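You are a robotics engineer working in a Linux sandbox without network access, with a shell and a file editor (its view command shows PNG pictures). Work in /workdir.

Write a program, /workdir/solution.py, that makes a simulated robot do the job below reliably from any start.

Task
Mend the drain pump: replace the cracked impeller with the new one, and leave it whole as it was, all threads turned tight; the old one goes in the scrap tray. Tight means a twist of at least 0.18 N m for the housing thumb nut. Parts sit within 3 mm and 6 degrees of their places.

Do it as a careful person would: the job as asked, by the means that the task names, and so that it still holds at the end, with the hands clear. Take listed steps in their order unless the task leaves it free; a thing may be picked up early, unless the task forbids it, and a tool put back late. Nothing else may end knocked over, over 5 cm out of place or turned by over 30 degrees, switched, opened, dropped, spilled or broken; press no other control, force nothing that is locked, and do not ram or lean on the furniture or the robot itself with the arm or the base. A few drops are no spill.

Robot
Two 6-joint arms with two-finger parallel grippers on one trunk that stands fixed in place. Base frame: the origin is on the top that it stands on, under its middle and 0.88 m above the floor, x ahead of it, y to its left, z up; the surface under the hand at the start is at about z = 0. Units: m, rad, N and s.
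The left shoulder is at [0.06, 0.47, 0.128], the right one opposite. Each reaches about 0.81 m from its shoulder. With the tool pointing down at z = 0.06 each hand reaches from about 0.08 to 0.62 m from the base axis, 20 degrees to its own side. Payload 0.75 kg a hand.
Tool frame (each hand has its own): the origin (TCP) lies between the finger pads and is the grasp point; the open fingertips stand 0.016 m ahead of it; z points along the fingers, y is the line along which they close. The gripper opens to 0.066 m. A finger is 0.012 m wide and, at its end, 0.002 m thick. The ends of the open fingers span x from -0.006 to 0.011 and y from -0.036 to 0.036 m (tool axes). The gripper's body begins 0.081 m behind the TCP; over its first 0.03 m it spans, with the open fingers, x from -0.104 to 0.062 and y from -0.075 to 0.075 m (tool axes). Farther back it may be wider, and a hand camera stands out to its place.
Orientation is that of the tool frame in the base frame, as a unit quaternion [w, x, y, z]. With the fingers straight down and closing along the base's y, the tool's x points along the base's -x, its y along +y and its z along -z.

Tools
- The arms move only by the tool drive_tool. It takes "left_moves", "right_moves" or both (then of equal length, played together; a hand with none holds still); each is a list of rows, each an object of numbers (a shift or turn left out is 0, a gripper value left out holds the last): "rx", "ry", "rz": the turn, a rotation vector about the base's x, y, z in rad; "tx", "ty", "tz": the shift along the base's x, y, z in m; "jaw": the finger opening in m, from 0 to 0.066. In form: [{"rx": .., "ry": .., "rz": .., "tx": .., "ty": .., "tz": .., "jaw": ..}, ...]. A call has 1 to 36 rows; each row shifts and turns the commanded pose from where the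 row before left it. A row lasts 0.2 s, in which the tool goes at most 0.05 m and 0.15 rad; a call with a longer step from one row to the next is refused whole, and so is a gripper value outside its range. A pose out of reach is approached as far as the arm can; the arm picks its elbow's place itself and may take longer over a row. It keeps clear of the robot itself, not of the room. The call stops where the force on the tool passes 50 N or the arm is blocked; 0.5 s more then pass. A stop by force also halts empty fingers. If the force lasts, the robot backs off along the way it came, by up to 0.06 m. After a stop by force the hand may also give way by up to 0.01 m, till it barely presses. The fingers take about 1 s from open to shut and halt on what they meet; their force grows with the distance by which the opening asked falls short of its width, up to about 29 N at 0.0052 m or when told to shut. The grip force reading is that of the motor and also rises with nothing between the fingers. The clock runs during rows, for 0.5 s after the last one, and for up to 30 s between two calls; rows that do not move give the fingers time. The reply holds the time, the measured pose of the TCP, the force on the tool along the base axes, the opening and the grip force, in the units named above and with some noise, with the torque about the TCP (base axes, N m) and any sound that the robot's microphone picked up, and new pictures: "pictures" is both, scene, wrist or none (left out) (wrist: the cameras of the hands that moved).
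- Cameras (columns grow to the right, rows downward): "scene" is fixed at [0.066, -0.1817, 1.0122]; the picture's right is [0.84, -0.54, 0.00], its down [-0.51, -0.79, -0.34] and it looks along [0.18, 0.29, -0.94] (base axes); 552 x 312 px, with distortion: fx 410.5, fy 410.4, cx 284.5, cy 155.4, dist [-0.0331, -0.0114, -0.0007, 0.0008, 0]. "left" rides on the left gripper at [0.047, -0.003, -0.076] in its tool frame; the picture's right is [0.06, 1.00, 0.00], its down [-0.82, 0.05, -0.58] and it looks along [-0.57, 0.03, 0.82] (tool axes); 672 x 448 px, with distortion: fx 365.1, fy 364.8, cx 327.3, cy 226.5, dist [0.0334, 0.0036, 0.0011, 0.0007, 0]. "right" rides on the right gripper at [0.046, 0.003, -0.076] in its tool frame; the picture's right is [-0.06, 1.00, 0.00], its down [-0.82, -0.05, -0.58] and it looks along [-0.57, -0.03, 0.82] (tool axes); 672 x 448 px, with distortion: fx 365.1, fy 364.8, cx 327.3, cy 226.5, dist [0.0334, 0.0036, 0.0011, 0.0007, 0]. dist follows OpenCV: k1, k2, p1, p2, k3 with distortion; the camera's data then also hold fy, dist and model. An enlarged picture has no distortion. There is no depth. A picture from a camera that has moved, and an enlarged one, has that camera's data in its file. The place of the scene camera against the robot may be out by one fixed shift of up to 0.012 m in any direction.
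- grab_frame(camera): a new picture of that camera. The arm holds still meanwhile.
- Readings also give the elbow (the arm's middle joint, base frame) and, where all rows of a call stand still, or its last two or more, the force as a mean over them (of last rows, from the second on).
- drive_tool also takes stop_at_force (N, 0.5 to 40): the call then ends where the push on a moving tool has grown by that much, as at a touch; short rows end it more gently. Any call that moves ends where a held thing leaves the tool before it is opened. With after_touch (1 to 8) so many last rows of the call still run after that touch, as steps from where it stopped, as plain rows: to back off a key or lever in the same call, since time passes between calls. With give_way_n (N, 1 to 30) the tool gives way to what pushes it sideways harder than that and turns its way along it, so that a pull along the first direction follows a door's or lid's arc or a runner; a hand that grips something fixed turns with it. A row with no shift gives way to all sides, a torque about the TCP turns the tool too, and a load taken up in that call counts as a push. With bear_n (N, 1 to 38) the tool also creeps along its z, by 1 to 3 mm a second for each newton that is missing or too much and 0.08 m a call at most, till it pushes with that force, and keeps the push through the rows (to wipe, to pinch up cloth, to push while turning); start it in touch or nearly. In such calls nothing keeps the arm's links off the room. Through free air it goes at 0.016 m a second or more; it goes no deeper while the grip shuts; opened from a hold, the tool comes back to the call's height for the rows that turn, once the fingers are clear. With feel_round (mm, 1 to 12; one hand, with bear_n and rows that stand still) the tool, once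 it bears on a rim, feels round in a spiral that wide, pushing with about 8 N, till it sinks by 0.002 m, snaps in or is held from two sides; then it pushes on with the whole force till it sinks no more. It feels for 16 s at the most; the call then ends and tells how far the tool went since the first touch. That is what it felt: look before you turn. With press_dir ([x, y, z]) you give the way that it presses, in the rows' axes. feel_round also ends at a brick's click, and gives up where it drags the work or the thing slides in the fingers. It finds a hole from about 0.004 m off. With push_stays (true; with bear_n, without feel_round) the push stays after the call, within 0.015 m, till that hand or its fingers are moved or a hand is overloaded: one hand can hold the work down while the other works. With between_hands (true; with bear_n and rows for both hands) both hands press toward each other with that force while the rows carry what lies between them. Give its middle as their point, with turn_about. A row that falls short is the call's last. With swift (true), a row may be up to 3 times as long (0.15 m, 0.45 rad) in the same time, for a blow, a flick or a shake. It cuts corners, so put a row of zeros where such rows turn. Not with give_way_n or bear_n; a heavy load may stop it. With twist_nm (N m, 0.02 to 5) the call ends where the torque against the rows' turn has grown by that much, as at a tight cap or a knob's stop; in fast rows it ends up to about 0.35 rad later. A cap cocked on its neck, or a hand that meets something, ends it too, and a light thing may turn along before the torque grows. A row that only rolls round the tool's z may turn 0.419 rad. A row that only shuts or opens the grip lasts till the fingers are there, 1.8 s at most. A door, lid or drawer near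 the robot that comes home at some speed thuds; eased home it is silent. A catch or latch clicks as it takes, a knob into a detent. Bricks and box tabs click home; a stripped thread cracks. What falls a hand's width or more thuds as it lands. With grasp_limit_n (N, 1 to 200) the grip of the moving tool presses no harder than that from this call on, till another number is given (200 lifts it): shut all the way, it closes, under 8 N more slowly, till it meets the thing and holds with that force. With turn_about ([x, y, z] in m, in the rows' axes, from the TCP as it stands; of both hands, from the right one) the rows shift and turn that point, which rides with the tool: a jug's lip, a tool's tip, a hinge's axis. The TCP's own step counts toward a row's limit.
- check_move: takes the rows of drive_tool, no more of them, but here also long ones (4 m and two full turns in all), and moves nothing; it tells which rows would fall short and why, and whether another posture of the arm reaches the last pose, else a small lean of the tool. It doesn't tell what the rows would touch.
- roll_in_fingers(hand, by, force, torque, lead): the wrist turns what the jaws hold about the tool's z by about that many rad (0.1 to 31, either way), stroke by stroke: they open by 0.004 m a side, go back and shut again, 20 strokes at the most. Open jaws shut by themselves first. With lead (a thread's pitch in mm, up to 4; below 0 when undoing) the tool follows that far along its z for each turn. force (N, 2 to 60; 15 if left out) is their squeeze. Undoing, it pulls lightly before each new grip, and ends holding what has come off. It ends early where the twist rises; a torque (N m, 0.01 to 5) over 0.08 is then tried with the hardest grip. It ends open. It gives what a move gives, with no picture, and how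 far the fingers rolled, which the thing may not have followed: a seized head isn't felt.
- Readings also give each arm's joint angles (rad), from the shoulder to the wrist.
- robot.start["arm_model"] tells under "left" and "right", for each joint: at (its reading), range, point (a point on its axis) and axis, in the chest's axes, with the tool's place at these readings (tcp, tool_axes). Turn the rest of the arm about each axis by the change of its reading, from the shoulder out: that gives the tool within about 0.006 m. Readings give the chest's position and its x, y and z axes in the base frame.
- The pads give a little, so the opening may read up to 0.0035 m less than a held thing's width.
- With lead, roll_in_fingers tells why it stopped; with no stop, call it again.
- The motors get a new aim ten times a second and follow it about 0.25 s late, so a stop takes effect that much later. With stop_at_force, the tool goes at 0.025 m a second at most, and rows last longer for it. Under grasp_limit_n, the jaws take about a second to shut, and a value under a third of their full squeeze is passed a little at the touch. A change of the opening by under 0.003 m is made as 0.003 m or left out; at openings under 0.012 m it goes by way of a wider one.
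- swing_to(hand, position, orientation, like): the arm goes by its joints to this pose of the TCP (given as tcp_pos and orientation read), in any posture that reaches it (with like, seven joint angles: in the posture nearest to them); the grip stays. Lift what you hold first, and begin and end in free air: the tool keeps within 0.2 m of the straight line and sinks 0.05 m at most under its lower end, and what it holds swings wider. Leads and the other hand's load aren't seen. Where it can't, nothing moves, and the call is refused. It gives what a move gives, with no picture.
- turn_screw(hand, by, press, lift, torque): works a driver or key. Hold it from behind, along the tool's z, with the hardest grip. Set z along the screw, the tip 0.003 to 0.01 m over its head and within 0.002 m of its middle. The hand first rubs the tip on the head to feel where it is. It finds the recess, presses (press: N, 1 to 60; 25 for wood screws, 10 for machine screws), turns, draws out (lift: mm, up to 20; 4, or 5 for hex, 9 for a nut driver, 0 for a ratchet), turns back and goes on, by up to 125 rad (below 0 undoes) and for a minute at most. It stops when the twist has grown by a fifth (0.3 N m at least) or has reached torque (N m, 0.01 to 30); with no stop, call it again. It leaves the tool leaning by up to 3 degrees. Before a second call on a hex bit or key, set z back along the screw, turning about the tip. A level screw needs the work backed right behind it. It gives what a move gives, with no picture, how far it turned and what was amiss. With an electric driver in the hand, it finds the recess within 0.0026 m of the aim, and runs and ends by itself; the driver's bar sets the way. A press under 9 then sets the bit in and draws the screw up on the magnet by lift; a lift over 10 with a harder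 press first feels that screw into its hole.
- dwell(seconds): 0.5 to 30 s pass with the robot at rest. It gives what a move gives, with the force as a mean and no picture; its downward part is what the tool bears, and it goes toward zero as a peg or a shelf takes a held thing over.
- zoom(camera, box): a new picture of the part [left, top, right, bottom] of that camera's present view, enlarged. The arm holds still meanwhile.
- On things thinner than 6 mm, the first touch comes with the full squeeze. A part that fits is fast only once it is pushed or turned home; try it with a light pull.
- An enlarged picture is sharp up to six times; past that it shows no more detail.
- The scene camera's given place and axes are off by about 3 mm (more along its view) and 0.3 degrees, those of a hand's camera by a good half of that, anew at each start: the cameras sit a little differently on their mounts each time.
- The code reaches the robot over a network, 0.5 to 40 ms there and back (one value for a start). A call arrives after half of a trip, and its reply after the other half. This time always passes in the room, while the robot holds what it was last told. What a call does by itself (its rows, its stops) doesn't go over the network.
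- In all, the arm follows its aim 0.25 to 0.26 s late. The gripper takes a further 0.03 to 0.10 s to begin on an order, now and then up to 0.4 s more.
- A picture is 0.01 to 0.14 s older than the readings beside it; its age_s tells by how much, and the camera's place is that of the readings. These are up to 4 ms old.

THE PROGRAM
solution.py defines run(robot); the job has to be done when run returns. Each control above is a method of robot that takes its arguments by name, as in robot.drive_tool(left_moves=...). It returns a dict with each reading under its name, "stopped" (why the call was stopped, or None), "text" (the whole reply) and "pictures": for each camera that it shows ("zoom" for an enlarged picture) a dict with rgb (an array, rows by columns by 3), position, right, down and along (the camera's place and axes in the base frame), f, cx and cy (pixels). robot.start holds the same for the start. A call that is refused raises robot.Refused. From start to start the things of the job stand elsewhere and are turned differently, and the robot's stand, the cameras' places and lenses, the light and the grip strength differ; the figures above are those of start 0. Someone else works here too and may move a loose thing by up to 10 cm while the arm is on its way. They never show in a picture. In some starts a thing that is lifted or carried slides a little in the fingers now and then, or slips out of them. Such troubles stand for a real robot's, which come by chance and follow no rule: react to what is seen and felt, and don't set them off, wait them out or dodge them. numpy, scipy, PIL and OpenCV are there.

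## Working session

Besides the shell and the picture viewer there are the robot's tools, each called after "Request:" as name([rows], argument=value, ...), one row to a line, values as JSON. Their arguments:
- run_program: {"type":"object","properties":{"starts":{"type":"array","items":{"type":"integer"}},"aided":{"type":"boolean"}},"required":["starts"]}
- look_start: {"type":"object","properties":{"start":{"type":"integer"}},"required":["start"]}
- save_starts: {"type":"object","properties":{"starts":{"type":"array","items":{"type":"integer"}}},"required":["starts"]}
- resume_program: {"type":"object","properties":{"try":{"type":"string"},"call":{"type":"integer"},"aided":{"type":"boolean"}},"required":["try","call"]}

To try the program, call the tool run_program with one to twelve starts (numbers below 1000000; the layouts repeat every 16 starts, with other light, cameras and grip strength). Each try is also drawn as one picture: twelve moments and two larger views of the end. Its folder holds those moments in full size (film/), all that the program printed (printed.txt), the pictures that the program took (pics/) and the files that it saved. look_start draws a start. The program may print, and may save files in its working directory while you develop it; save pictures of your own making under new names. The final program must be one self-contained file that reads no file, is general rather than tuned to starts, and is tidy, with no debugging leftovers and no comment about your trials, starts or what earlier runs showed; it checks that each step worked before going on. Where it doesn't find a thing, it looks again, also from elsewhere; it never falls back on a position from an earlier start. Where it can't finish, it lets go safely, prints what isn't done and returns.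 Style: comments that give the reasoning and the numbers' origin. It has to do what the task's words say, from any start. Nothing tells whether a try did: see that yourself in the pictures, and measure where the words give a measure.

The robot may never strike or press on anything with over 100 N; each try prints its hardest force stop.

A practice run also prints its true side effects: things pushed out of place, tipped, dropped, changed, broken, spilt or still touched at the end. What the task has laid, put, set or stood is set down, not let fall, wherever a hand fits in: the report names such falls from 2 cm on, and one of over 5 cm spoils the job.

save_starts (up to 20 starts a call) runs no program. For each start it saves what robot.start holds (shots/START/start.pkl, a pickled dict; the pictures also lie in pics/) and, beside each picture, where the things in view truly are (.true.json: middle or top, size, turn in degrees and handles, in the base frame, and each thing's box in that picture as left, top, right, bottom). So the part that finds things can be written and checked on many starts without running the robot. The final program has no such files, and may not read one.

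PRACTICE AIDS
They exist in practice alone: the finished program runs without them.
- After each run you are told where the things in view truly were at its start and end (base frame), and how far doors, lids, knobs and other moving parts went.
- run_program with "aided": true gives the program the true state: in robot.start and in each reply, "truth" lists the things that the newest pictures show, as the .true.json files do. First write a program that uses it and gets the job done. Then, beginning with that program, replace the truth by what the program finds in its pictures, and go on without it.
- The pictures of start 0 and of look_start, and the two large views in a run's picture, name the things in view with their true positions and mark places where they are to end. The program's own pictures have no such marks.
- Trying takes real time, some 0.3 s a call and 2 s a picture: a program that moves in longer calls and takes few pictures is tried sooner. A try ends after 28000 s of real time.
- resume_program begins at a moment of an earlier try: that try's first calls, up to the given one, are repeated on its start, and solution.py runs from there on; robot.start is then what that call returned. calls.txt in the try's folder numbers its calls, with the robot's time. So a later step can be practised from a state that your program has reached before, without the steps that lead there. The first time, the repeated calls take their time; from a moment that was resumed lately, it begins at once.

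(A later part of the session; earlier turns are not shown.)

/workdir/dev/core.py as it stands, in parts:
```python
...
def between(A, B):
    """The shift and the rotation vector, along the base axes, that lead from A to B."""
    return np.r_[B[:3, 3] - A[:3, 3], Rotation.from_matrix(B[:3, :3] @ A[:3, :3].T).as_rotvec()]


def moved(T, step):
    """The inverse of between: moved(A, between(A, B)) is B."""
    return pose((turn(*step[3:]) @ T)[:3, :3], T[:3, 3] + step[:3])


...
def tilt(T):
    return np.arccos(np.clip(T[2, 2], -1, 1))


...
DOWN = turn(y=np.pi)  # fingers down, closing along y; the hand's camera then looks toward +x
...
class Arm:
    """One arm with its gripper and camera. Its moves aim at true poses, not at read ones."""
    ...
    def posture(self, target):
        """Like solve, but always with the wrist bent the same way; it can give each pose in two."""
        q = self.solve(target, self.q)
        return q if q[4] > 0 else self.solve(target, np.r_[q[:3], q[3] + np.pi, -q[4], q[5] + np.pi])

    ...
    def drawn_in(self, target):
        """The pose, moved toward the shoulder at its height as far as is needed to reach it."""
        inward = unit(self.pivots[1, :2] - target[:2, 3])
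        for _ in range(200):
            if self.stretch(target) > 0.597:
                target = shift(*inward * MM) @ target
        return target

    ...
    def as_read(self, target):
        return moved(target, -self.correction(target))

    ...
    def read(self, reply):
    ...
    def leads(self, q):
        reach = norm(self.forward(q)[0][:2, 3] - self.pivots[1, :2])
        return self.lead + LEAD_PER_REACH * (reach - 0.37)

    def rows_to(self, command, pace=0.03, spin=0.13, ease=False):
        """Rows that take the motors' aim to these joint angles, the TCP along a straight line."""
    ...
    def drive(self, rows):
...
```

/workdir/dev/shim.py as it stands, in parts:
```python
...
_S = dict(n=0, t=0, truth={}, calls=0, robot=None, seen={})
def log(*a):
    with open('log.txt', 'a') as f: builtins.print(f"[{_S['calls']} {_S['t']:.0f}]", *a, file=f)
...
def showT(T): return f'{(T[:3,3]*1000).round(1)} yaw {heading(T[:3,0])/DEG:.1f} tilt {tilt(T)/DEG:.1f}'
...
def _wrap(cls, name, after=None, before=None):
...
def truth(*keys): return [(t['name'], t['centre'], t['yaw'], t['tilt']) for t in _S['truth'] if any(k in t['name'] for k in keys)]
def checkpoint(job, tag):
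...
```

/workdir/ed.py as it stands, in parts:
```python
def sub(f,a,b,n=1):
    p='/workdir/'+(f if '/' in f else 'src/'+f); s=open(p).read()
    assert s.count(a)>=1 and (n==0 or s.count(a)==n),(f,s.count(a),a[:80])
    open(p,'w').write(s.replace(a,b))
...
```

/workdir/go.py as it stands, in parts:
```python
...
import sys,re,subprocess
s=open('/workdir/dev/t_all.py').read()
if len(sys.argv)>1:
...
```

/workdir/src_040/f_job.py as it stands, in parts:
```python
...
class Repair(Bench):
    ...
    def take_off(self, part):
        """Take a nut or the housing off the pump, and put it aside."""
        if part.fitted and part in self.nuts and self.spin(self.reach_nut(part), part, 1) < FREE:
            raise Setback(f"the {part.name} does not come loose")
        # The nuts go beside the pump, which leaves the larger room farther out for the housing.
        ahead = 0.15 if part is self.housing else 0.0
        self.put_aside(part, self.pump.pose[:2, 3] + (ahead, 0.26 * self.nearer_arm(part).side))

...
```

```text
truly, at the end (base frame, m): pump housing middle [0.21, 0.079, 0.119], turned -91.0 degrees; housing thumb nut middle [0.231, 0.126, 0.102], turned -97.0 degrees; housing thumb nut middle [0.229, 0.032, 0.102], turned 142.0 degrees; cracked impeller middle [0.246, -0.085, 0.022], turned -81.0 degrees; drainer scrap top [0.244, -0.082, 0.01], turned -90.0 degrees; ticket printer switch middle [0.451, -0.495, 0.072], turned to 40.0 degrees (shut 0.0, open 40.0); print key middle [0.494, -0.453, 0.093], slid to -0.0 (shut 0.0, open 0.003); wash card middle [0.221, -0.511, -0.005], turned -175.0 degrees; wash card middle [0.351, -0.502, -0.005], turned -98.0 degrees; ticket printer lid middle [0.569, -0.454, 0.095], turned to -0.0 degrees (shut 0.0, open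 100.0); large coin middle [0.43, -0.404, 0.539], turned -76.0 degrees; large coin middle [0.43, -0.439, 0.539], turned -82.0 degrees; large coin middle [0.431, -0.471, 0.539], turned 6.0 degrees; ticket roll middle [0.57, -0.454, 0.058], turned 90.0 degrees; coin dish middle [0.446, -0.473, 0.54], turned -89.0 degrees; large coin middle [0.464, -0.408, 0.539], turned -104.0 degrees
truly, parts that move: ticket printer switch turns from 0 (shut) to 40 (open) degrees: 40 at the start, 40 to 40 on the way, 40 at the end; print key slides from 0 (shut) to 3 (open) mm: -0 at the start, -0 to -0 on the way, -0 at the end; ticket printer lid turns from 0 (shut) to 100 (open) degrees: -0 at the start, -0 to -0 on the way, -0 at the end; token counter switch turns from 0 (shut) to 40 (open) degrees: -0 at the start, -0 to -0 on the way, -0 at the end; sealer time dial turns from 0 (shut) to 180 (open) degrees: 120 at the start, 120 to 120 on the way, 120 at the end; token counter weighing pan slides from -2 (shut) to 24 (open) mm: 0 at the start, 0 to 0 on the way, 0 at the end; counter zero key slides from 0 (shut) to 3 (open) mm: -0 at the start, -0 to -0 on the way, -0 at the end
The left thumb nut is down to -0.1 mm and took 0.29 N m.
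The right thumb nut is down to 0.6 mm and took 0.29 N m.
The pump is mended.

start 48003: the program ran to its end; ended at 1769 s after 1302 calls; force stops 0; side effects: none; picture: runs/040_start48003/film.png
truly, at the start (base frame, m): pump housing middle [0.231, 0.069, 0.12], turned -87.0 degrees; new impeller middle [0.28, 0.191, 0.019], turned -46.0 degrees; housing thumb nut middle [0.248, 0.117, 0.103], turned -87.0 degrees; housing thumb nut middle [0.253, 0.023, 0.103], turned -87.0 degrees; drainer scrap top [0.274, -0.089, 0.011], turned -87.0 degrees; large coin middle [0.484, -0.431, 0.54], turned -67.0 degrees; large coin middle [0.475, -0.397, 0.54], turned -62.0 degrees; large coin middle [0.493, -0.461, 0.54], turned 21.0 degrees; large coin middle [0.498, -0.496, 0.54], turned 140.0 degrees; coin dish middle [0.508, -0.46, 0.541], turned -74.0 degrees; large coin middle [0.509, -0.393, 0.54], turned -89.0 degrees; large coin middle [0.514, -0.531, 0.54], turned -164.0 degrees; small coin middle [0.523, -0.456, 0.54], turned -95.0 degrees; large coin middle [0.52, -0.424, 0.54], turned -140.0 degrees; small coin middle [0.535, -0.491, 0.54], turned 155.0 degrees; ticket printer switch middle [0.506, -0.489, 0.073], turned to 40.0 degrees (shut 0.0, open 40.0)
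truly, at the end (base frame, m): pump housing middle [0.23, 0.069, 0.12], turned -87.0 degrees; housing thumb nut middle [0.248, 0.117, 0.103], turned -114.0 degrees; housing thumb nut middle [0.253, 0.023, 0.103], turned -156.0 degrees; cracked impeller middle [0.275, -0.089, 0.023], turned -76.0 degrees; drainer scrap top [0.274, -0.089, 0.011], turned -87.0 degrees; wash card middle [0.277, -0.519, -0.004], turned -172.0 degrees; wash card middle [0.407, -0.503, -0.004], turned -95.0 degrees; ticket printer switch middle [0.506, -0.489, 0.073], turned to 40.0 degrees (shut 0.0, open 40.0); print key middle [0.546, -0.445, 0.094], slid to -0.0 (shut 0.0, open 0.003); scrap tray middle [0.274, -0.089, 0.02], turned -87.0 degrees; large coin middle [0.475, -0.397, 0.54], turned -62.0 degrees; token counter switch middle [0.515, -0.199, 0.024], turned to -0.0 degrees (shut 0.0, open 40.0); drain pump motor middle [0.251, 0.07, 0.059], turned -87.0 degrees; large coin middle [0.484, -0.431, 0.54], turned -67.0 degrees; ticket printer lid middle [0.621, -0.441, 0.096], turned to -0.0 degrees (shut 0.0, open 100.0); large coin middle [0.493, -0.461, 0.54], turned 21.0 degrees
truly, parts that move: ticket printer switch turns from 0 (shut) to 40 (open) degrees: 40 at the start, 40 to 40 on the way, 40 at the end; print key slides from 0 (shut) to 3 (open) mm: -0 at the start, -0 to -0 on the way, -0 at the end; token counter switch turns from 0 (shut) to 40 (open) degrees: -0 at the start, -0 to -0 on the way, -0 at the end; ticket printer lid turns from 0 (shut) to 100 (open) degrees: -0 at the start, -0 to -0 on the way, -0 at the end; counter zero key slides from 0 (shut) to 3 (open) mm: -0 at the start, -0 to -0 on the way, -0 at the end; token counter weighing pan slides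 from -2 (shut) to 24 (open) mm: 0 at the start, 0 to 0 on the way, 0 at the end; sealer time dial turns from 0 (shut) to 180 (open) degrees: 0 at the start, 0 to 0 on the way, 0 at the end
The left thumb nut is down to 0.1 mm and took 0.29 N m.
The right thumb nut is down to 0.6 mm and took 0.36 N m.
The pump is mended.

start 160004: the program ran to its end; ended at 1695 s after 1196 calls; force stops 0; side effects: none; picture: runs/040_start160004/film.png
truly, at the start (base frame, m): pump housing middle [0.196, 0.082, 0.118], turned -90.0 degrees; new impeller middle [0.326, 0.091, 0.016], turned -139.0 degrees; housing thumb nut middle [0.216, 0.128, 0.101], turned -90.0 degrees; housing thumb nut middle [0.216, 0.034, 0.101], turned -90.0 degrees; cracked impeller middle [0.216, 0.081, 0.105], turned -90.0 degrees; drainer scrap top [0.23, -0.079, 0.009], turned -90.0 degrees; ticket printer switch middle [0.437, -0.492, 0.07], turned to 40.0 degrees (shut 0.0, open 40.0); print key middle [0.479, -0.45, 0.091], slid to -0.0 (shut 0.0, open 0.003); bag of socks middle [0.536, 0.235, 0.54]; order card middle [0.426, 0.06, 0.534], turned 180.0 degrees; drain pump leaflet middle [0.572, 0.209, 0.125], turned -90.0 degrees; wash card middle [0.337, -0.499, -0.007], turned -98.0 degrees; drain pump motor middle [0.216, 0.081, 0.057], turned -90.0 degrees; ticket printer lid middle [0.554, -0.451, 0.094], turned to -0.0 degrees (shut 0.0, open 100.0); wash card middle [0.207, -0.508, -0.007], turned -175.0 degrees; drain pump work board middle [0.301, 0.041, -0.001], turned -90.0 degrees
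truly, at the end (base frame, m): pump housing middle [0.196, 0.081, 0.118], turned -90.0 degrees; new impeller middle [0.216, 0.081, 0.105], turned 149.0 degrees; housing thumb nut middle [0.216, 0.128, 0.101], turned -57.0 degrees; housing thumb nut middle [0.216, 0.034, 0.101], turned -160.0 degrees; cracked impeller middle [0.232, -0.084, 0.02], turned -80.0 degrees; drainer scrap top [0.23, -0.079, 0.009], turned -90.0 degrees; ticket printer switch middle [0.437, -0.492, 0.07], turned to 40.0 degrees (shut 0.0, open 40.0); print key middle [0.479, -0.45, 0.091], slid to -0.0 (shut 0.0, open 0.003); wash card middle [0.337, -0.499, -0.007], turned -98.0 degrees; wash card middle [0.207, -0.508, -0.007], turned -175.0 degrees; ticket printer lid middle [0.554, -0.451, 0.094], turned to -0.0 degrees (shut 0.0, open 100.0); ticket roll middle [0.555, -0.451, 0.056], turned 90.0 degrees; token counter switch middle [0.464, -0.203, 0.022], turned to -0.0 degrees (shut 0.0, open 40.0); counter zero key middle [0.471, -0.168, 0.026], slid to -0.0 (shut 0.0, open 0.003); drain pump motor middle [0.216, 0.081, 0.057], turned -90.0 degrees; drain pump leaflet middle [0.572, 0.209, 0.125], turned -90.0 degrees
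truly, parts that move: ticket printer switch turns from 0 (shut) to 40 (open) degrees: 40 at the start, 40 to 40 on the way, 40 at the end; print key slides from 0 (shut) to 3 (open) mm: -0 at the start, -0 to -0 on the way, -0 at the end; ticket printer lid turns from 0 (shut) to 100 (open) degrees: -0 at the start, -0 to -0 on the way, -0 at the end; token counter switch turns from 0 (shut) to 40 (open) degrees: -0 at the start, -0 to -0 on the way, -0 at the end; counter zero key slides from 0 (shut) to 3 (open) mm: -0 at the start, -0 to -0 on the way, -0 at the end; token counter weighing pan slides from -2 (shut) to 24 (open) mm: 0 at the start, 0 to 0 on the way, 0 at the end; sealer time dial turns from 0 (shut) to 180 (open) degrees: 120 at the start, 120 to 120 on the way, 120 at the end
The left thumb nut is down to 0.2 mm and took 0.33 N m.
The right thumb nut is down to 0.6 mm and took 0.34 N m.
The pump is mended.

start 320005: the program ran to its end; ended at 1874 s after 1375 calls; force stops 0; side effects: none; picture: runs/040_start320005/film.png
truly, at the start (base frame, m): pump housing middle [0.255, 0.011, 0.118], turned -92.0 degrees; new impeller middle [0.414, 0.139, 0.016], turned 135.0 degrees; housing thumb nut middle [0.277, 0.057, 0.101], turned -92.0 degrees; housing thumb nut middle [0.274, -0.037, 0.101], turned -92.0 degrees; cracked impeller middle [0.275, 0.01, 0.105], turned -92.0 degrees; drainer scrap top [0.285, -0.15, 0.009], turned -92.0 degrees; drain pump motor middle [0.275, 0.01, 0.057], turned -92.0 degrees; scrap tray middle [0.285, -0.15, 0.017], turned -92.0 degrees; drain pump work board middle [0.359, -0.032, -0.001], turned -92.0 degrees; counter zero key middle [0.524, -0.246, 0.026], slid to -0.0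 (shut 0.0, open 0.003); token counter switch middle [0.516, -0.281, 0.022], turned to -0.0 degrees (shut 0.0, open 40.0); token counter weighing pan middle [0.603, -0.23, 0.078], slid to 0.0 (shut -0.002, open 0.024); drain pump leaflet middle [0.638, 0.122, 0.125], turned -93.0 degrees; folded tea towel middle [0.565, -0.309, 0.541], turned -91.0 degrees
truly, at the end (base frame, m): pump housing middle [0.256, 0.01, 0.118], turned -92.0 degrees; housing thumb nut middle [0.277, 0.057, 0.101], turned -140.0 degrees; housing thumb nut middle [0.274, -0.037, 0.101], turned -141.0 degrees; cracked impeller middle [0.282, -0.153, 0.02], turned -121.0 degrees; drainer scrap top [0.286, -0.15, 0.009], turned -92.0 degrees; wash card middle [0.251, -0.579, -0.007], turned -177.0 degrees; scrap tray middle [0.285, -0.15, 0.017], turned -92.0 degrees; print key middle [0.525, -0.528, 0.091], slid to -0.0 (shut 0.0, open 0.003); wash card middle [0.382, -0.573, -0.007], turned -100.0 degrees; token counter switch middle [0.516, -0.281, 0.022], turned to -0.0 degrees (shut 0.0, open 40.0); counter zero key middle [0.524, -0.246, 0.026], slid to -0.0 (shut 0.0, open 0.003); weighing tray middle [0.291, 0.67, -0.001], turned -92.0 degrees; ticket printer lid middle [0.6, -0.53, 0.094], turned to -0.0 degrees (shut 0.0, open 100.0); sealer time dial middle [0.581, 0.471, 0.02], turned to 60.0 degrees (shut 0.0, open 180.0); token counter weighing pan middle [0.603, -0.23, 0.078], slid to 0.0 (shut -0.002, open 0.024); ticket roll middle [0.601, -0.53, 0.056], turned 88.0 degrees
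truly, parts that move: counter zero key slides from 0 (shut) to 3 (open) mm: -0 at the start, -0 to -0 on the way, -0 at the end; token counter switch turns from 0 (shut) to 40 (open) degrees: -0 at the start, -0 to -0 on the way, -0 at the end; token counter weighing pan slides from -2 (shut) to 24 (open) mm: 0 at the start, 0 to 0 on the way, 0 at the end; ticket printer lid turns from 0 (shut) to 100 (open) degrees: -0 at the start, -0 to -0 on the way, -0 at the end; sealer time dial turns from 0 (shut) to 180 (open) degrees: 60 at the start, 60 to 60 on the way, 60 at the end; print key slides from 0 (shut) to 3 (open) mm: -0 at the start, -0 to -0 on the way, -0 at the end; sealer arm turns from 0 (shut) to 20 (open) degrees: -0 at the start, -0 to -0 on the way, -0 at the end; ticket printer switch turns from 0 (shut) to 40 (open) degrees: 40 at the start, 40 to 40 on the way, 40 at the end
Setback: the housing slipped out.
The left thumb nut is down to -0.1 mm and took 0.29 N m.
The right thumb nut is down to 0.9 mm and took 0.30 N m.
The pump is mended.

start 640006: the program ran to its end; ended at 1728 s after 1211 calls; force stops 0; side effects: none; picture: runs/040_start640006/film.png
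truly, at the start (base frame, m): pump housing middle [0.253, 0.039, 0.118], turned -87.0 degrees; new impeller middle [0.425, 0.195, 0.017], turned -103.0 degrees; housing thumb nut middle [0.271, 0.087, 0.101], turned -87.0 degrees; housing thumb nut middle [0.275, -0.007, 0.101], turned -87.0 degrees; cracked impeller middle [0.273, 0.04, 0.106], turned -87.0 degrees; drainer scrap top [0.296, -0.119, 0.009], turned -87.0 degrees; scrap tray middle [0.296, -0.119, 0.018], turned -87.0 degrees; drain pump motor middle [0.273, 0.04, 0.057], turned -87.0 degrees; drain pump work board middle [0.36, 0.004, -0.001], turned -87.0 degrees; order card middle [0.484, 0.031, 0.535], turned -177.0 degrees; sponge middle [0.501, -0.105, 0.549]; bag of socks middle [0.58, 0.209, 0.542]; drain pump leaflet middle [0.623, 0.216, 0.126], turned -85.0 degrees; counter zero key middle [0.542, -0.194, 0.026], slid to -0.0 (shut 0.0, open 0.003); token counter switch middle [0.537, -0.23, 0.022], turned to -0.0 degrees (shut 0.0, open 40.0); token counter weighing pan middle [0.619, -0.172, 0.078], slid to 0.0 (shut -0.002, open 0.024)
truly, at the end (base frame, m): pump housing middle [0.252, 0.038, 0.118], turned -87.0 degrees; housing thumb nut middle [0.271, 0.086, 0.101], turned -112.0 degrees; housing thumb nut middle [0.275, -0.008, 0.101], turned -174.0 degrees; cracked impeller middle [0.296, -0.118, 0.021], turned -118.0 degrees; drainer scrap top [0.296, -0.119, 0.009], turned -87.0 degrees; wash card middle [0.298, -0.549, -0.006], turned -172.0 degrees; wash card middle [0.428, -0.533, -0.006], turned -95.0 degrees; ticket printer switch middle [0.527, -0.52, 0.071], turned to 40.0 degrees (shut 0.0, open 40.0); print key middle [0.567, -0.476, 0.092], slid to -0.0 (shut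 0.0, open 0.003); scrap tray middle [0.296, -0.119, 0.018], turned -87.0 degrees; token counter switch middle [0.537, -0.23, 0.022], turned to -0.0 degrees (shut 0.0, open 40.0); sealer time dial middle [0.54, 0.524, 0.02], turned to 60.0 degrees (shut 0.0, open 180.0); ticket printer lid middle [0.642, -0.472, 0.094], turned to -0.0 degrees (shut 0.0, open 100.0); coin dish middle [0.514, -0.496, 0.539], turned -85.0 degrees; weighing tray middle [0.234, 0.699, -0.001], turned -87.0 degrees; drain pump motor middle [0.273, 0.039, 0.057], turned -87.0 degrees
truly, parts that move: counter zero key slides from 0 (shut) to 3 (open) mm: -0 at the start, -0 to -0 on the way, -0 at the end; token counter switch turns from 0 (shut) to 40 (open) degrees: -0 at the start, -0 to -0 on the way, -0 at the end; token counter weighing pan slides from -2 (shut) to 24 (open) mm: 0 at the start, 0 to 0 on the way, 0 at the end; print key slides from 0 (shut) to 3 (open) mm: -0 at the start, -0 to -0 on the way, -0 at the end; ticket printer lid turns from 0 (shut) to 100 (open) degrees: -0 at the start, -0 to -0 on the way, -0 at the end; sealer time dial turns from 0 (shut) to 180 (open) degrees: 60 at the start, 60 to 60 on the way, 60 at the end; sealer arm turns from 0 (shut) to 20 (open) degrees: -0 at the start, -0 to -0 on the way, -0 at the end; ticket printer switch turns from 0 (shut) to 40 (open) degrees: 40 at the start, 40 to 40 on the way, 40 at the end
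The left thumb nut is down to 0.2 mm and took 0.28 N m.
The right thumb nut is down to 0.4 mm and took 0.32 N m.
The pump is mended.

start 800007: the program ran to its end; ended at 1901 s after 1411 calls; force stops 0; side effects: none; picture: runs/040_start800007/film.png
truly, at the start (base frame, m): pump housing middle [0.258, 0.001, 0.125], turned -89.0 degrees; new impeller middle [0.462, 0.13, 0.023], turned 72.0 degrees; housing thumb nut middle [0.277, 0.049, 0.108], turned -89.0 degrees; housing thumb nut middle [0.279, -0.045, 0.108], turned -89.0 degrees; cracked impeller middle [0.278, 0.002, 0.113], turned -89.0 degrees; drainer scrap top [0.297, -0.158, 0.016], turned -89.0 degrees; drain pump motor middle [0.278, 0.002, 0.064], turned -89.0 degrees; scrap tray middle [0.297, -0.158, 0.024], turned -89.0 degrees; drain pump work board middle [0.364, -0.036, 0.006], turned -89.0 degrees; order card middle [0.488, -0.014, 0.541], turned -179.0 degrees; sponge middle [0.496, -0.143, 0.556]; counter zero key middle [0.54, -0.24, 0.033], slid to -0.0 (shut 0.0, open 0.003); token counter switch middle [0.534, -0.276, 0.029], turned to -0.0 degrees (shut 0.0, open 40.0); drain pump leaflet middle [0.63, 0.14, 0.133], turned -89.0 degrees; token counter weighing pan middle [0.618, -0.221, 0.085], slid to 0.0 (shut -0.002, open 0.024); folded tea towel middle [0.585, -0.301, 0.548], turned -88.0 degrees
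truly, at the end (base frame, m): pump housing middle [0.258, 0.002, 0.125], turned -89.0 degrees; new impeller middle [0.278, 0.002, 0.113], turned 32.0 degrees; housing thumb nut middle [0.277, 0.049, 0.108], turned -115.0 degrees; housing thumb nut middle [0.279, -0.045, 0.108], turned -176.0 degrees; cracked impeller middle [0.297, -0.158, 0.027], turned -139.0 degrees; drainer scrap top [0.297, -0.158, 0.016], turned -89.0 degrees; wash card middle [0.287, -0.588, 0.001], turned -174.0 degrees; scrap tray middle [0.297, -0.158, 0.024], turned -89.0 degrees; wash card middle [0.417, -0.575, 0.001], turned -97.0 degrees; ticket printer switch middle [0.516, -0.565, 0.078], turned to 40.0 degrees (shut 0.0, open 40.0); print key middle [0.557, -0.522, 0.098], slid to -0.0 (shut 0.0, open 0.003); token counter switch middle [0.534, -0.276, 0.029], turned to -0.0 degrees (shut 0.0, open 40.0); sealer time dial middle [0.558, 0.478, 0.027], turned to 180.0 degrees (shut 0.0, open 180.0); weighing tray middle [0.258, 0.661, 0.006], turned -89.0 degrees; counter zero key middle [0.54, -0.24, 0.033], slid to -0.0 (shut 0.0, open 0.003); ticket printer lid middle [0.632, -0.52, 0.101], turned to -0.0 degrees (shut 0.0, open 100.0)
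truly, parts that move: counter zero key slides from 0 (shut) to 3 (open) mm: -0 at the start, -0 to -0 on the way, -0 at the end; token counter switch turns from 0 (shut) to 40 (open) degrees: -0 at the start, -0 to -0 on the way, -0 at the end; token counter weighing pan slides from -2 (shut) to 24 (open) mm: 0 at the start, 0 to 0 on the way, 0 at the end; ticket printer switch turns from 0 (shut) to 40 (open) degrees: 40 at the start, 40 to 40 on the way, 40 at the end; print key slides from 0 (shut) to 3 (open) mm: -0 at the start, -0 to -0 on the way, -0 at the end; ticket printer lid turns from 0 (shut) to 100 (open) degrees: -0 at the start, -0 to -0 on the way, -0 at the end; sealer time dial turns from 0 (shut) to 180 (open) degrees: 180 at the start, 180 to 180 on the way, 180 at the end; sealer arm turns from 0 (shut) to 20 (open) degrees: -0 at the start, -0 to -0 on the way, -0 at the end
Setback: the housing slipped out.
Setback: the housing slipped out.
The left thumb nut is down to 0.8 mm and took 0.32 N m.
The right thumb nut is down to -0.0 mm and took 0.32 N m.
The pump is mended.
```

```bash
cd /workdir; diff -rq src src_040; for r in 040_start320005 040_start800007; do echo == $r; grep -n -B3 -A0 "Setback" runs/$r/log.txt | sed -e "s/ | dq.*//" -e "s/  */ /g" | cut -c1-150; grep -E "CHECKPOINT [3-7]|found housing|plan housing|heard|TEXT" runs/$r/log.txt | sed -e "s/  */ /g" | cut -c1-150; done; cat runs/040_*/log.txt | grep -c TEXT
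```

```text
== 040_start320005
607-[689 1025] ## hold housing [ -4.1 0.1 -57.9] yaw -18.1 tilt 0.2
608-[690 1028] ## TEXT stopped in row 5 (left hand): the held thing left the tool; the commanded pose is now the measured one
609-[690 1028] ## STOPPED stopped in row 5 (left hand): the held thing left the tool; the commanded pose is now the measured one
610:[691 1029] PRINT Setback: the housing slipped out.
[379 694] ## CHECKPOINT 3 take_off housing
[391 709] ## plan housing left [277. 8. 144.] yaw 16 lean 0 | [428. 326. 62.] yaw 16 lean 0 |
[435 762] ## CHECKPOINT 4 scrap cracked impeller
[474 806] ## heard: pop
[505 842] ## CHECKPOINT 5 put_on new impeller
[659 991] ## heard: snap
[667 998] ## CHECKPOINT 6 put_on housing
[667 998] ## plan housing left [431. 326. 50.] yaw 17 lean 0 | [277. 8. 144.] yaw 16 lean 0 |
[690 1028] ## TEXT stopped in row 5 (left hand): the held thing left the tool; the commanded pose is now the measured one
[702 1042] ## found housing [460.6 382. -8.3] yaw -107.5 tilt 0.2 []
[702 1042] ## plan housing left [460. 379. 50.] yaw -90 lean 0 | [277. 8. 144.] yaw 16 lean 0 |
[765 1112] ## CHECKPOINT 7 fasten left thumb nut
== 040_start800007
326-[391 714] go l [ 79.4 401.5 1.8] [0.2 0.4 0.4] -> [-2.3 -2.4 2.3] [-0.2 -0.6 0.1] F -0.1 w 0.0304
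327-[392 717] ## TEXT stopped in row 7 (left hand): the held thing left the tool; the commanded pose is now the measured one
328-[392 717] ## STOPPED stopped in row 7 (left hand): the held thing left the tool; the commanded pose is now the measured one
329:[393 718] PRINT Setback: the housing slipped out.
--
356-[436 771] go l [ 52.3 -161.3 -1.3] [-0.1 -0.6 -5.5] -> [-0.7 2.1 1.8] [ 0.3 0.1 -0.2] F -3.2 w 0.0304
357-[437 773] ## TEXT stopped in row 7 (left hand): the held thing left the tool; the commanded pose is now the measured one
358-[437 773] ## STOPPED stopped in row 7 (left hand): the held thing left the tool; the commanded pose is now the measured one
359:[438 774] PRINT Setback: the housing slipped out.
[340 656] ## CHECKPOINT 3 take_off housing
[353 672] ## plan housing left [284. 13. 154.] yaw 20 lean 0 | [363. 416. 72.] yaw 20 lean 0 |
[392 717] ## TEXT stopped in row 7 (left hand): the held thing left the tool; the commanded pose is now the measured one
[406 734] ## found housing [377.4 416.9 -1.4] yaw 7.8 tilt 0.3 []
[412 740] ## plan housing left [380. 418. 57.] yaw 26 lean 0 | [433. 256. 72.] yaw 20 lean 0 |
[437 773] ## TEXT stopped in row 7 (left hand): the held thing left the tool; the commanded pose is now the measured one
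[452 791] ## found housing [431.2 254.7 -0.8] yaw 7.4 tilt 0.3 []
[458 797] ## plan housing left [434. 256. 57.] yaw 25 lean 0 | [433. 416. 72.] yaw 20 lean 0 |
[515 860] ## CHECKPOINT 4 scrap cracked impeller
[553 903] ## heard: pop
[590 945] ## CHECKPOINT 5 put_on new impeller
[704 1054] ## heard: snap
[717 1064] ## CHECKPOINT 6 put_on housing
[717 1064] ## plan housing left [432. 416. 57.] yaw 21 lean 0 | [284. 13. 154.] yaw 20 lean 0 |
[853 1196] ## CHECKPOINT 7 fasten left thumb nut
3
```

```bash
cd /workdir && python3 - <<'E'
from ed import *
sub('f_job.py','''        # The nuts go beside the pump, which leaves the larger room farther out for the housing.
''','''        if all(norm((thing.pose - part.pose)[:2, 3]) > thing.radius + part.radius
               for thing in (self.pump, self.tray, *self.parts) if thing is not part):
            return  # it has fallen where it is in nothing's way
        # The nuts go beside the pump, which leaves the larger room farther out for the housing.
''')
s=open('dev/t_all.py').read()
s+='''
_rng = np.random.default_rng(); _drops = []
_go = Arm.go
def _go_drop(s, target, joints=None, pace=0.03, jaw=None, touching=False):
    way = between(s.pose, target)
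    if s.held and not touching and norm(way[:3]) > 0.03 and norm(way[3:]) < 2.2 and tilt(s.pose @ DOWN) < 0.3 and tilt(target @ DOWN) < 0.3 and len(_drops) < 4 and _rng.random() < 0.13:
        mid = moved(s.pose, way * _rng.uniform(0.3, 1))
        high = mid[2, 3] > _S['job'].board + 0.18 or mid[2, 3] > _S['job'].board + 0.10 and norm((mid - _S['job'].pump.pose)[:2, 3]) > 0.18
        if high: mid = moved(mid, np.r_[0, 0, 0, _rng.normal(0, 0.17, 2).clip(-.3, .3), 0])
        _drops.append(s.held.name); log('## DROP', s.held.name, showT(mid @ s.hold))
        q = s.posture(s.as_read(s.drawn_in(mid)))
        rows = s.rows_to(q + s.leads(q).mean(0))
        rows[max(len(rows) - 2, 0)]['jaw'] = s.opening + 0.007
        s.drive(rows + [{}, {}, {'jaw': 0.0}, {}])
        log('## DROP did not take')
    return _go(s, target, joints, pace, jaw, touching)
Arm.go = _go_drop
def _before_find(s, part):
    checkpoint(s, 'lost ' + part.name)
_wrap(Repair, 'find_again', before=_before_find)
_wrap(Arm, 'look', after=lambda s, v, at=None, *a, **k: at is None and any(p.lost for p in _S['job'].parts) and log('## wide', v.n, truth(*[p.name[-7:] for p in _S['job'].parts if p.lost])))
'''
open('dev/t_slip.py','w').write(s)
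E
python3 build.py dev/t_slip.py
```

```text
1621 lines
```

Request:
run_program(starts=[80,81,82,83,84,85,86,87,89,91,94,95], aided=true)

```text
start 80: the program ran to its end; ended at 2307 s after 1730 calls; force stops 0; side effects: drainer scrap was pushed out of place; picture: runs/041_start80/film.png
truly, at the start (base frame, m): pump housing middle [0.23, 0.055, 0.125], turned -90.0 degrees; new impeller middle [0.435, 0.214, 0.021], turned -155.0 degrees; housing thumb nut middle [0.25, 0.102, 0.108], turned -90.0 degrees; housing thumb nut middle [0.25, 0.008, 0.108], turned -90.0 degrees; cracked impeller middle [0.25, 0.055, 0.113], turned -90.0 degrees; drainer scrap top [0.265, -0.105, 0.016], turned -90.0 degrees; scrap tray middle [0.265, -0.105, 0.024], turned -90.0 degrees; drain pump motor middle [0.25, 0.055, 0.064], turned -90.0 degrees; sponge middle [0.459, -0.065, 0.556]; drain pump work board middle [0.335, 0.016, 0.006], turned -90.0 degrees; order card middle [0.46, 0.036, 0.541], turned -180.0 degrees; counter zero key middle [0.507, -0.192, 0.033], slid to -0.0 (shut 0.0, open 0.003); token counter switch middle [0.5, -0.227, 0.029], turned to -0.0 degrees (shut 0.0, open 40.0); drain pump leaflet middle [0.605, 0.186, 0.133], turned -90.0 degrees; token counter weighing pan middle [0.585, -0.174, 0.085], slid to 0.0 (shut -0.002, open 0.024); ink pad middle [0.605, -0.083, 0.548], turned -88.0 degrees
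truly, at the end (base frame, m): pump housing middle [0.226, 0.054, 0.125], turned -93.0 degrees; new impeller middle [0.247, 0.053, 0.113], turned 146.0 degrees; housing thumb nut middle [0.249, 0.1, 0.108], turned -118.0 degrees; housing thumb nut middle [0.245, 0.006, 0.108], turned 60.0 degrees; cracked impeller middle [0.31, -0.168, 0.027], turned -120.0 degrees; drainer scrap top [0.31, -0.17, 0.016], turned -62.0 degrees; wash card middle [0.246, -0.535, 0.001], turned -175.0 degrees; ticket printer switch middle [0.475, -0.516, 0.078], turned to 40.0 degrees (shut 0.0, open 40.0); wash card middle [0.376, -0.524, 0.001], turned -98.0 degrees; print key middle [0.518, -0.474, 0.098], slid to -0.0 (shut 0.0, open 0.003); scrap tray middle [0.31, -0.17, 0.024], turned -62.0 degrees; token counter switch middle [0.5, -0.227, 0.029], turned to -0.0 degrees (shut 0.0, open 40.0); ticket printer lid middle [0.593, -0.474, 0.101], turned to -0.0 degrees (shut 0.0, open 100.0); sealer time dial middle [0.541, 0.526, 0.027], turned to 180.0 degrees (shut 0.0, open 180.0); counter zero key middle [0.507, -0.192, 0.033], slid to -0.0 (shut 0.0, open 0.003); ticket roll middle [0.594, -0.474, 0.063], turned 90.0 degrees
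truly, parts that move: counter zero key slides from 0 (shut) to 3 (open) mm: -0 at the start, -0 to -0 on the way, -0 at the end; token counter switch turns from 0 (shut) to 40 (open) degrees: -0 at the start, -0 to -0 on the way, -0 at the end; token counter weighing pan slides from -2 (shut) to 24 (open) mm: 0 at the start, 0 to 0 on the way, 0 at the end; ticket printer switch turns from 0 (shut) to 40 (open) degrees: 40 at the start, 40 to 40 on the way, 40 at the end; print key slides from 0 (shut) to 3 (open) mm: -0 at the start, -0 to -0 on the way, -0 at the end; ticket printer lid turns from 0 (shut) to 100 (open) degrees: -0 at the start, -0 to -0 on the way, -0 at the end; sealer time dial turns from 0 (shut) to 180 (open) degrees: 180 at the start, 180 to 180 on the way, 180 at the end; sealer arm turns from 0 (shut) to 20 (open) degrees: -0 at the start, -0 to -0 on the way, -0 at the end
Setback: the right thumb nut slipped out.
Setback: the cracked impeller slipped out.
Setback: the hand does not get to its place.
Setback: the hand does not get to its place.
Setback: the fingers did not close on the cracked impeller.
Setback: the cracked impeller is not where it was.
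Setback: the housing slipped out.
Setback: the housing slipped out.
Setback: the left thumb nut is not where it was.
The left thumb nut is down to -0.0 mm and took 0.34 N m.
Setback: the right thumb nut is not where it was.
The right thumb nut is down to 0.6 mm and took 0.29 N m.
The pump is mended.

start 81: the program ran to its end; ended at 1912 s after 1424 calls; force stops 0; side effects: none; picture: runs/041_start81/film.png
truly, at the start (base frame, m): pump housing middle [0.237, 0.058, 0.12], turned -92.0 degrees; new impeller middle [0.454, 0.19, 0.019], turned 131.0 degrees; housing thumb nut middle [0.26, 0.104, 0.103], turned -92.0 degrees; housing thumb nut middle [0.256, 0.01, 0.103], turned -92.0 degrees; cracked impeller middle [0.258, 0.057, 0.108], turned -92.0 degrees; drainer scrap top [0.266, -0.103, 0.011], turned -92.0 degrees; scrap tray middle [0.266, -0.103, 0.02], turned -92.0 degrees; drain pump motor middle [0.258, 0.057, 0.059], turned -92.0 degrees; sponge middle [0.473, -0.105, 0.551]; drain pump work board middle [0.341, 0.014, 0.001], turned -92.0 degrees; order card middle [0.467, 0.028, 0.536], turned 178.0 degrees; counter zero key middle [0.504, -0.201, 0.028], slid to -0.0 (shut 0.0, open 0.003); token counter switch middle [0.495, -0.236, 0.024], turned to -0.0 degrees (shut 0.0, open 40.0); token counter weighing pan middle [0.583, -0.187, 0.08], slid to 0.0 (shut -0.002, open 0.024); drain pump leaflet middle [0.618, 0.172, 0.128], turned -92.0 degrees; folded tea towel middle [0.544, -0.265, 0.543], turned -92.0 degrees
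truly, at the end (base frame, m): pump housing middle [0.234, 0.054, 0.12], turned -90.0 degrees; new impeller middle [0.254, 0.054, 0.108], turned 90.0 degrees; housing thumb nut middle [0.254, 0.101, 0.103], turned -100.0 degrees; housing thumb nut middle [0.254, 0.007, 0.103], turned -140.0 degrees; cracked impeller middle [0.267, -0.104, 0.023], turned -112.0 degrees; drainer scrap top [0.266, -0.104, 0.011], turned -92.0 degrees; wash card middle [0.228, -0.532, -0.004], turned -177.0 degrees; ticket printer switch middle [0.458, -0.524, 0.073], turned to 40.0 degrees (shut 0.0, open 40.0); print key middle [0.502, -0.484, 0.093], slid to -0.0 (shut 0.0, open 0.003); wash card middle [0.358, -0.528, -0.004], turned -100.0 degrees; token counter switch middle [0.495, -0.236, 0.024], turned to -0.0 degrees (shut 0.0, open 40.0); ticket printer lid middle [0.577, -0.487, 0.096], turned to -0.0 degrees (shut 0.0, open 100.0); scrap tray middle [0.266, -0.104, 0.02], turned -92.0 degrees; counter zero key middle [0.504, -0.201, 0.028], slid to -0.0 (shut 0.0, open 0.003); ticket roll middle [0.578, -0.487, 0.059], turned 88.0 degrees; drain pump motor middle [0.254, 0.054, 0.059], turned -90.0 degrees
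truly, parts that move: counter zero key slides from 0 (shut) to 3 (open) mm: -0 at the start, -0 to -0 on the way, -0 at the end; token counter switch turns from 0 (shut) to 40 (open) degrees: -0 at the start, -0 to -0 on the way, -0 at the end; token counter weighing pan slides from -2 (shut) to 24 (open) mm: 0 at the start, 0 to 0 on the way, 0 at the end; ticket printer switch turns from 0 (shut) to 40 (open) degrees: 40 at the start, 40 to 40 on the way, 40 at the end; print key slides from 0 (shut) to 3 (open) mm: -0 at the start, -0 to -0 on the way, -0 at the end; ticket printer lid turns from 0 (shut) to 100 (open) degrees: -0 at the start, -0 to -0 on the way, -0 at the end; sealer time dial turns from 0 (shut) to 180 (open) degrees: 120 at the start, 120 to 120 on the way, 120 at the end; sealer arm turns from 0 (shut) to 20 (open) degrees: -0 at the start, -0 to -0 on the way, -0 at the end
Setback: the cracked impeller slipped out.
The left thumb nut is down to 0.3 mm and took 0.36 N m.
Setback: the right thumb nut slipped out.
The right thumb nut is down to 0.5 mm and took 0.38 N m.
The pump is mended.

start 82: the program ran to its end; ended at 2460 s after 1779 calls; force stops 0; side effects: none; picture: runs/041_start82/film.png
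truly, at the start (base frame, m): pump housing middle [0.21, 0.079, 0.119], turned -90.0 degrees; new impeller middle [0.327, 0.081, 0.018], turned -91.0 degrees; housing thumb nut middle [0.231, 0.126, 0.102], turned -90.0 degrees; housing thumb nut middle [0.23, 0.032, 0.102], turned -90.0 degrees; drainer scrap top [0.244, -0.081, 0.01], turned -90.0 degrees; large coin middle [0.431, -0.471, 0.539], turned 6.0 degrees; large coin middle [0.427, -0.506, 0.539], turned 126.0 degrees; large coin middle [0.43, -0.439, 0.539], turned -82.0 degrees; coin dish middle [0.446, -0.473, 0.54], turned -89.0 degrees; large coin middle [0.43, -0.404, 0.539], turned -76.0 degrees; large coin middle [0.434, -0.543, 0.539], turned -179.0 degrees; small coin middle [0.461, -0.473, 0.539], turned -110.0 degrees; large coin middle [0.466, -0.442, 0.539], turned -154.0 degrees; small coin middle [0.464, -0.509, 0.539], turned 140.0 degrees; large coin middle [0.464, -0.408, 0.539], turned -104.0 degrees; small coin middle [0.465, -0.54, 0.539], turned 176.0 degrees
truly, at the end (base frame, m): pump housing middle [0.209, 0.079, 0.119], turned -90.0 degrees; housing thumb nut middle [0.23, 0.125, 0.102], turned -154.0 degrees; housing thumb nut middle [0.23, 0.031, 0.102], turned 160.0 degrees; cracked impeller middle [0.244, -0.082, 0.022], turned 50.0 degrees; drainer scrap top [0.245, -0.083, 0.01], turned -90.0 degrees; ticket printer switch middle [0.451, -0.495, 0.072], turned to 40.0 degrees (shut 0.0, open 40.0); print key middle [0.494, -0.453, 0.093], slid to -0.0 (shut 0.0, open 0.003); wash card middle [0.221, -0.511, -0.005], turned -175.0 degrees; wash card middle [0.351, -0.502, -0.005], turned -98.0 degrees; ticket printer lid middle [0.569, -0.454, 0.095], turned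 to -0.0 degrees (shut 0.0, open 100.0); large coin middle [0.43, -0.404, 0.539], turned -76.0 degrees; large coin middle [0.43, -0.439, 0.539], turned -82.0 degrees; large coin middle [0.431, -0.471, 0.539], turned 6.0 degrees; ticket roll middle [0.57, -0.454, 0.058], turned 90.0 degrees; coin dish middle [0.446, -0.473, 0.54], turned -89.0 degrees; large coin middle [0.464, -0.408, 0.539], turned -104.0 degrees
truly, parts that move: ticket printer switch turns from 0 (shut) to 40 (open) degrees: 40 at the start, 40 to 40 on the way, 40 at the end; print key slides from 0 (shut) to 3 (open) mm: -0 at the start, -0 to -0 on the way, -0 at the end; ticket printer lid turns from 0 (shut) to 100 (open) degrees: -0 at the start, -0 to -0 on the way, -0 at the end; token counter switch turns from 0 (shut) to 40 (open) degrees: -0 at the start, -0 to -0 on the way, -0 at the end; counter zero key slides from 0 (shut) to 3 (open) mm: -0 at the start, -0 to -0 on the way, -0 at the end; token counter weighing pan slides from -2 (shut) to 24 (open) mm: 0 at the start, 0 to 0 on the way, 0 at the end; sealer time dial turns from 0 (shut) to 180 (open) degrees: 120 at the start, 120 to 120 on the way, 120 at the end
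Setback: the cracked impeller slipped out.
Setback: the cracked impeller slipped out.
Setback: the cracked impeller slipped out.
Setback: the cracked impeller slipped out.
The left thumb nut is down to 0.3 mm and took 0.30 N m.
The right thumb nut is down to 0.2 mm and took 0.32 N m.
The pump is mended.

start 83: the program ran to its end; ended at 1935 s after 1334 calls; force stops 0; side effects: none; picture: runs/041_start83/film.png
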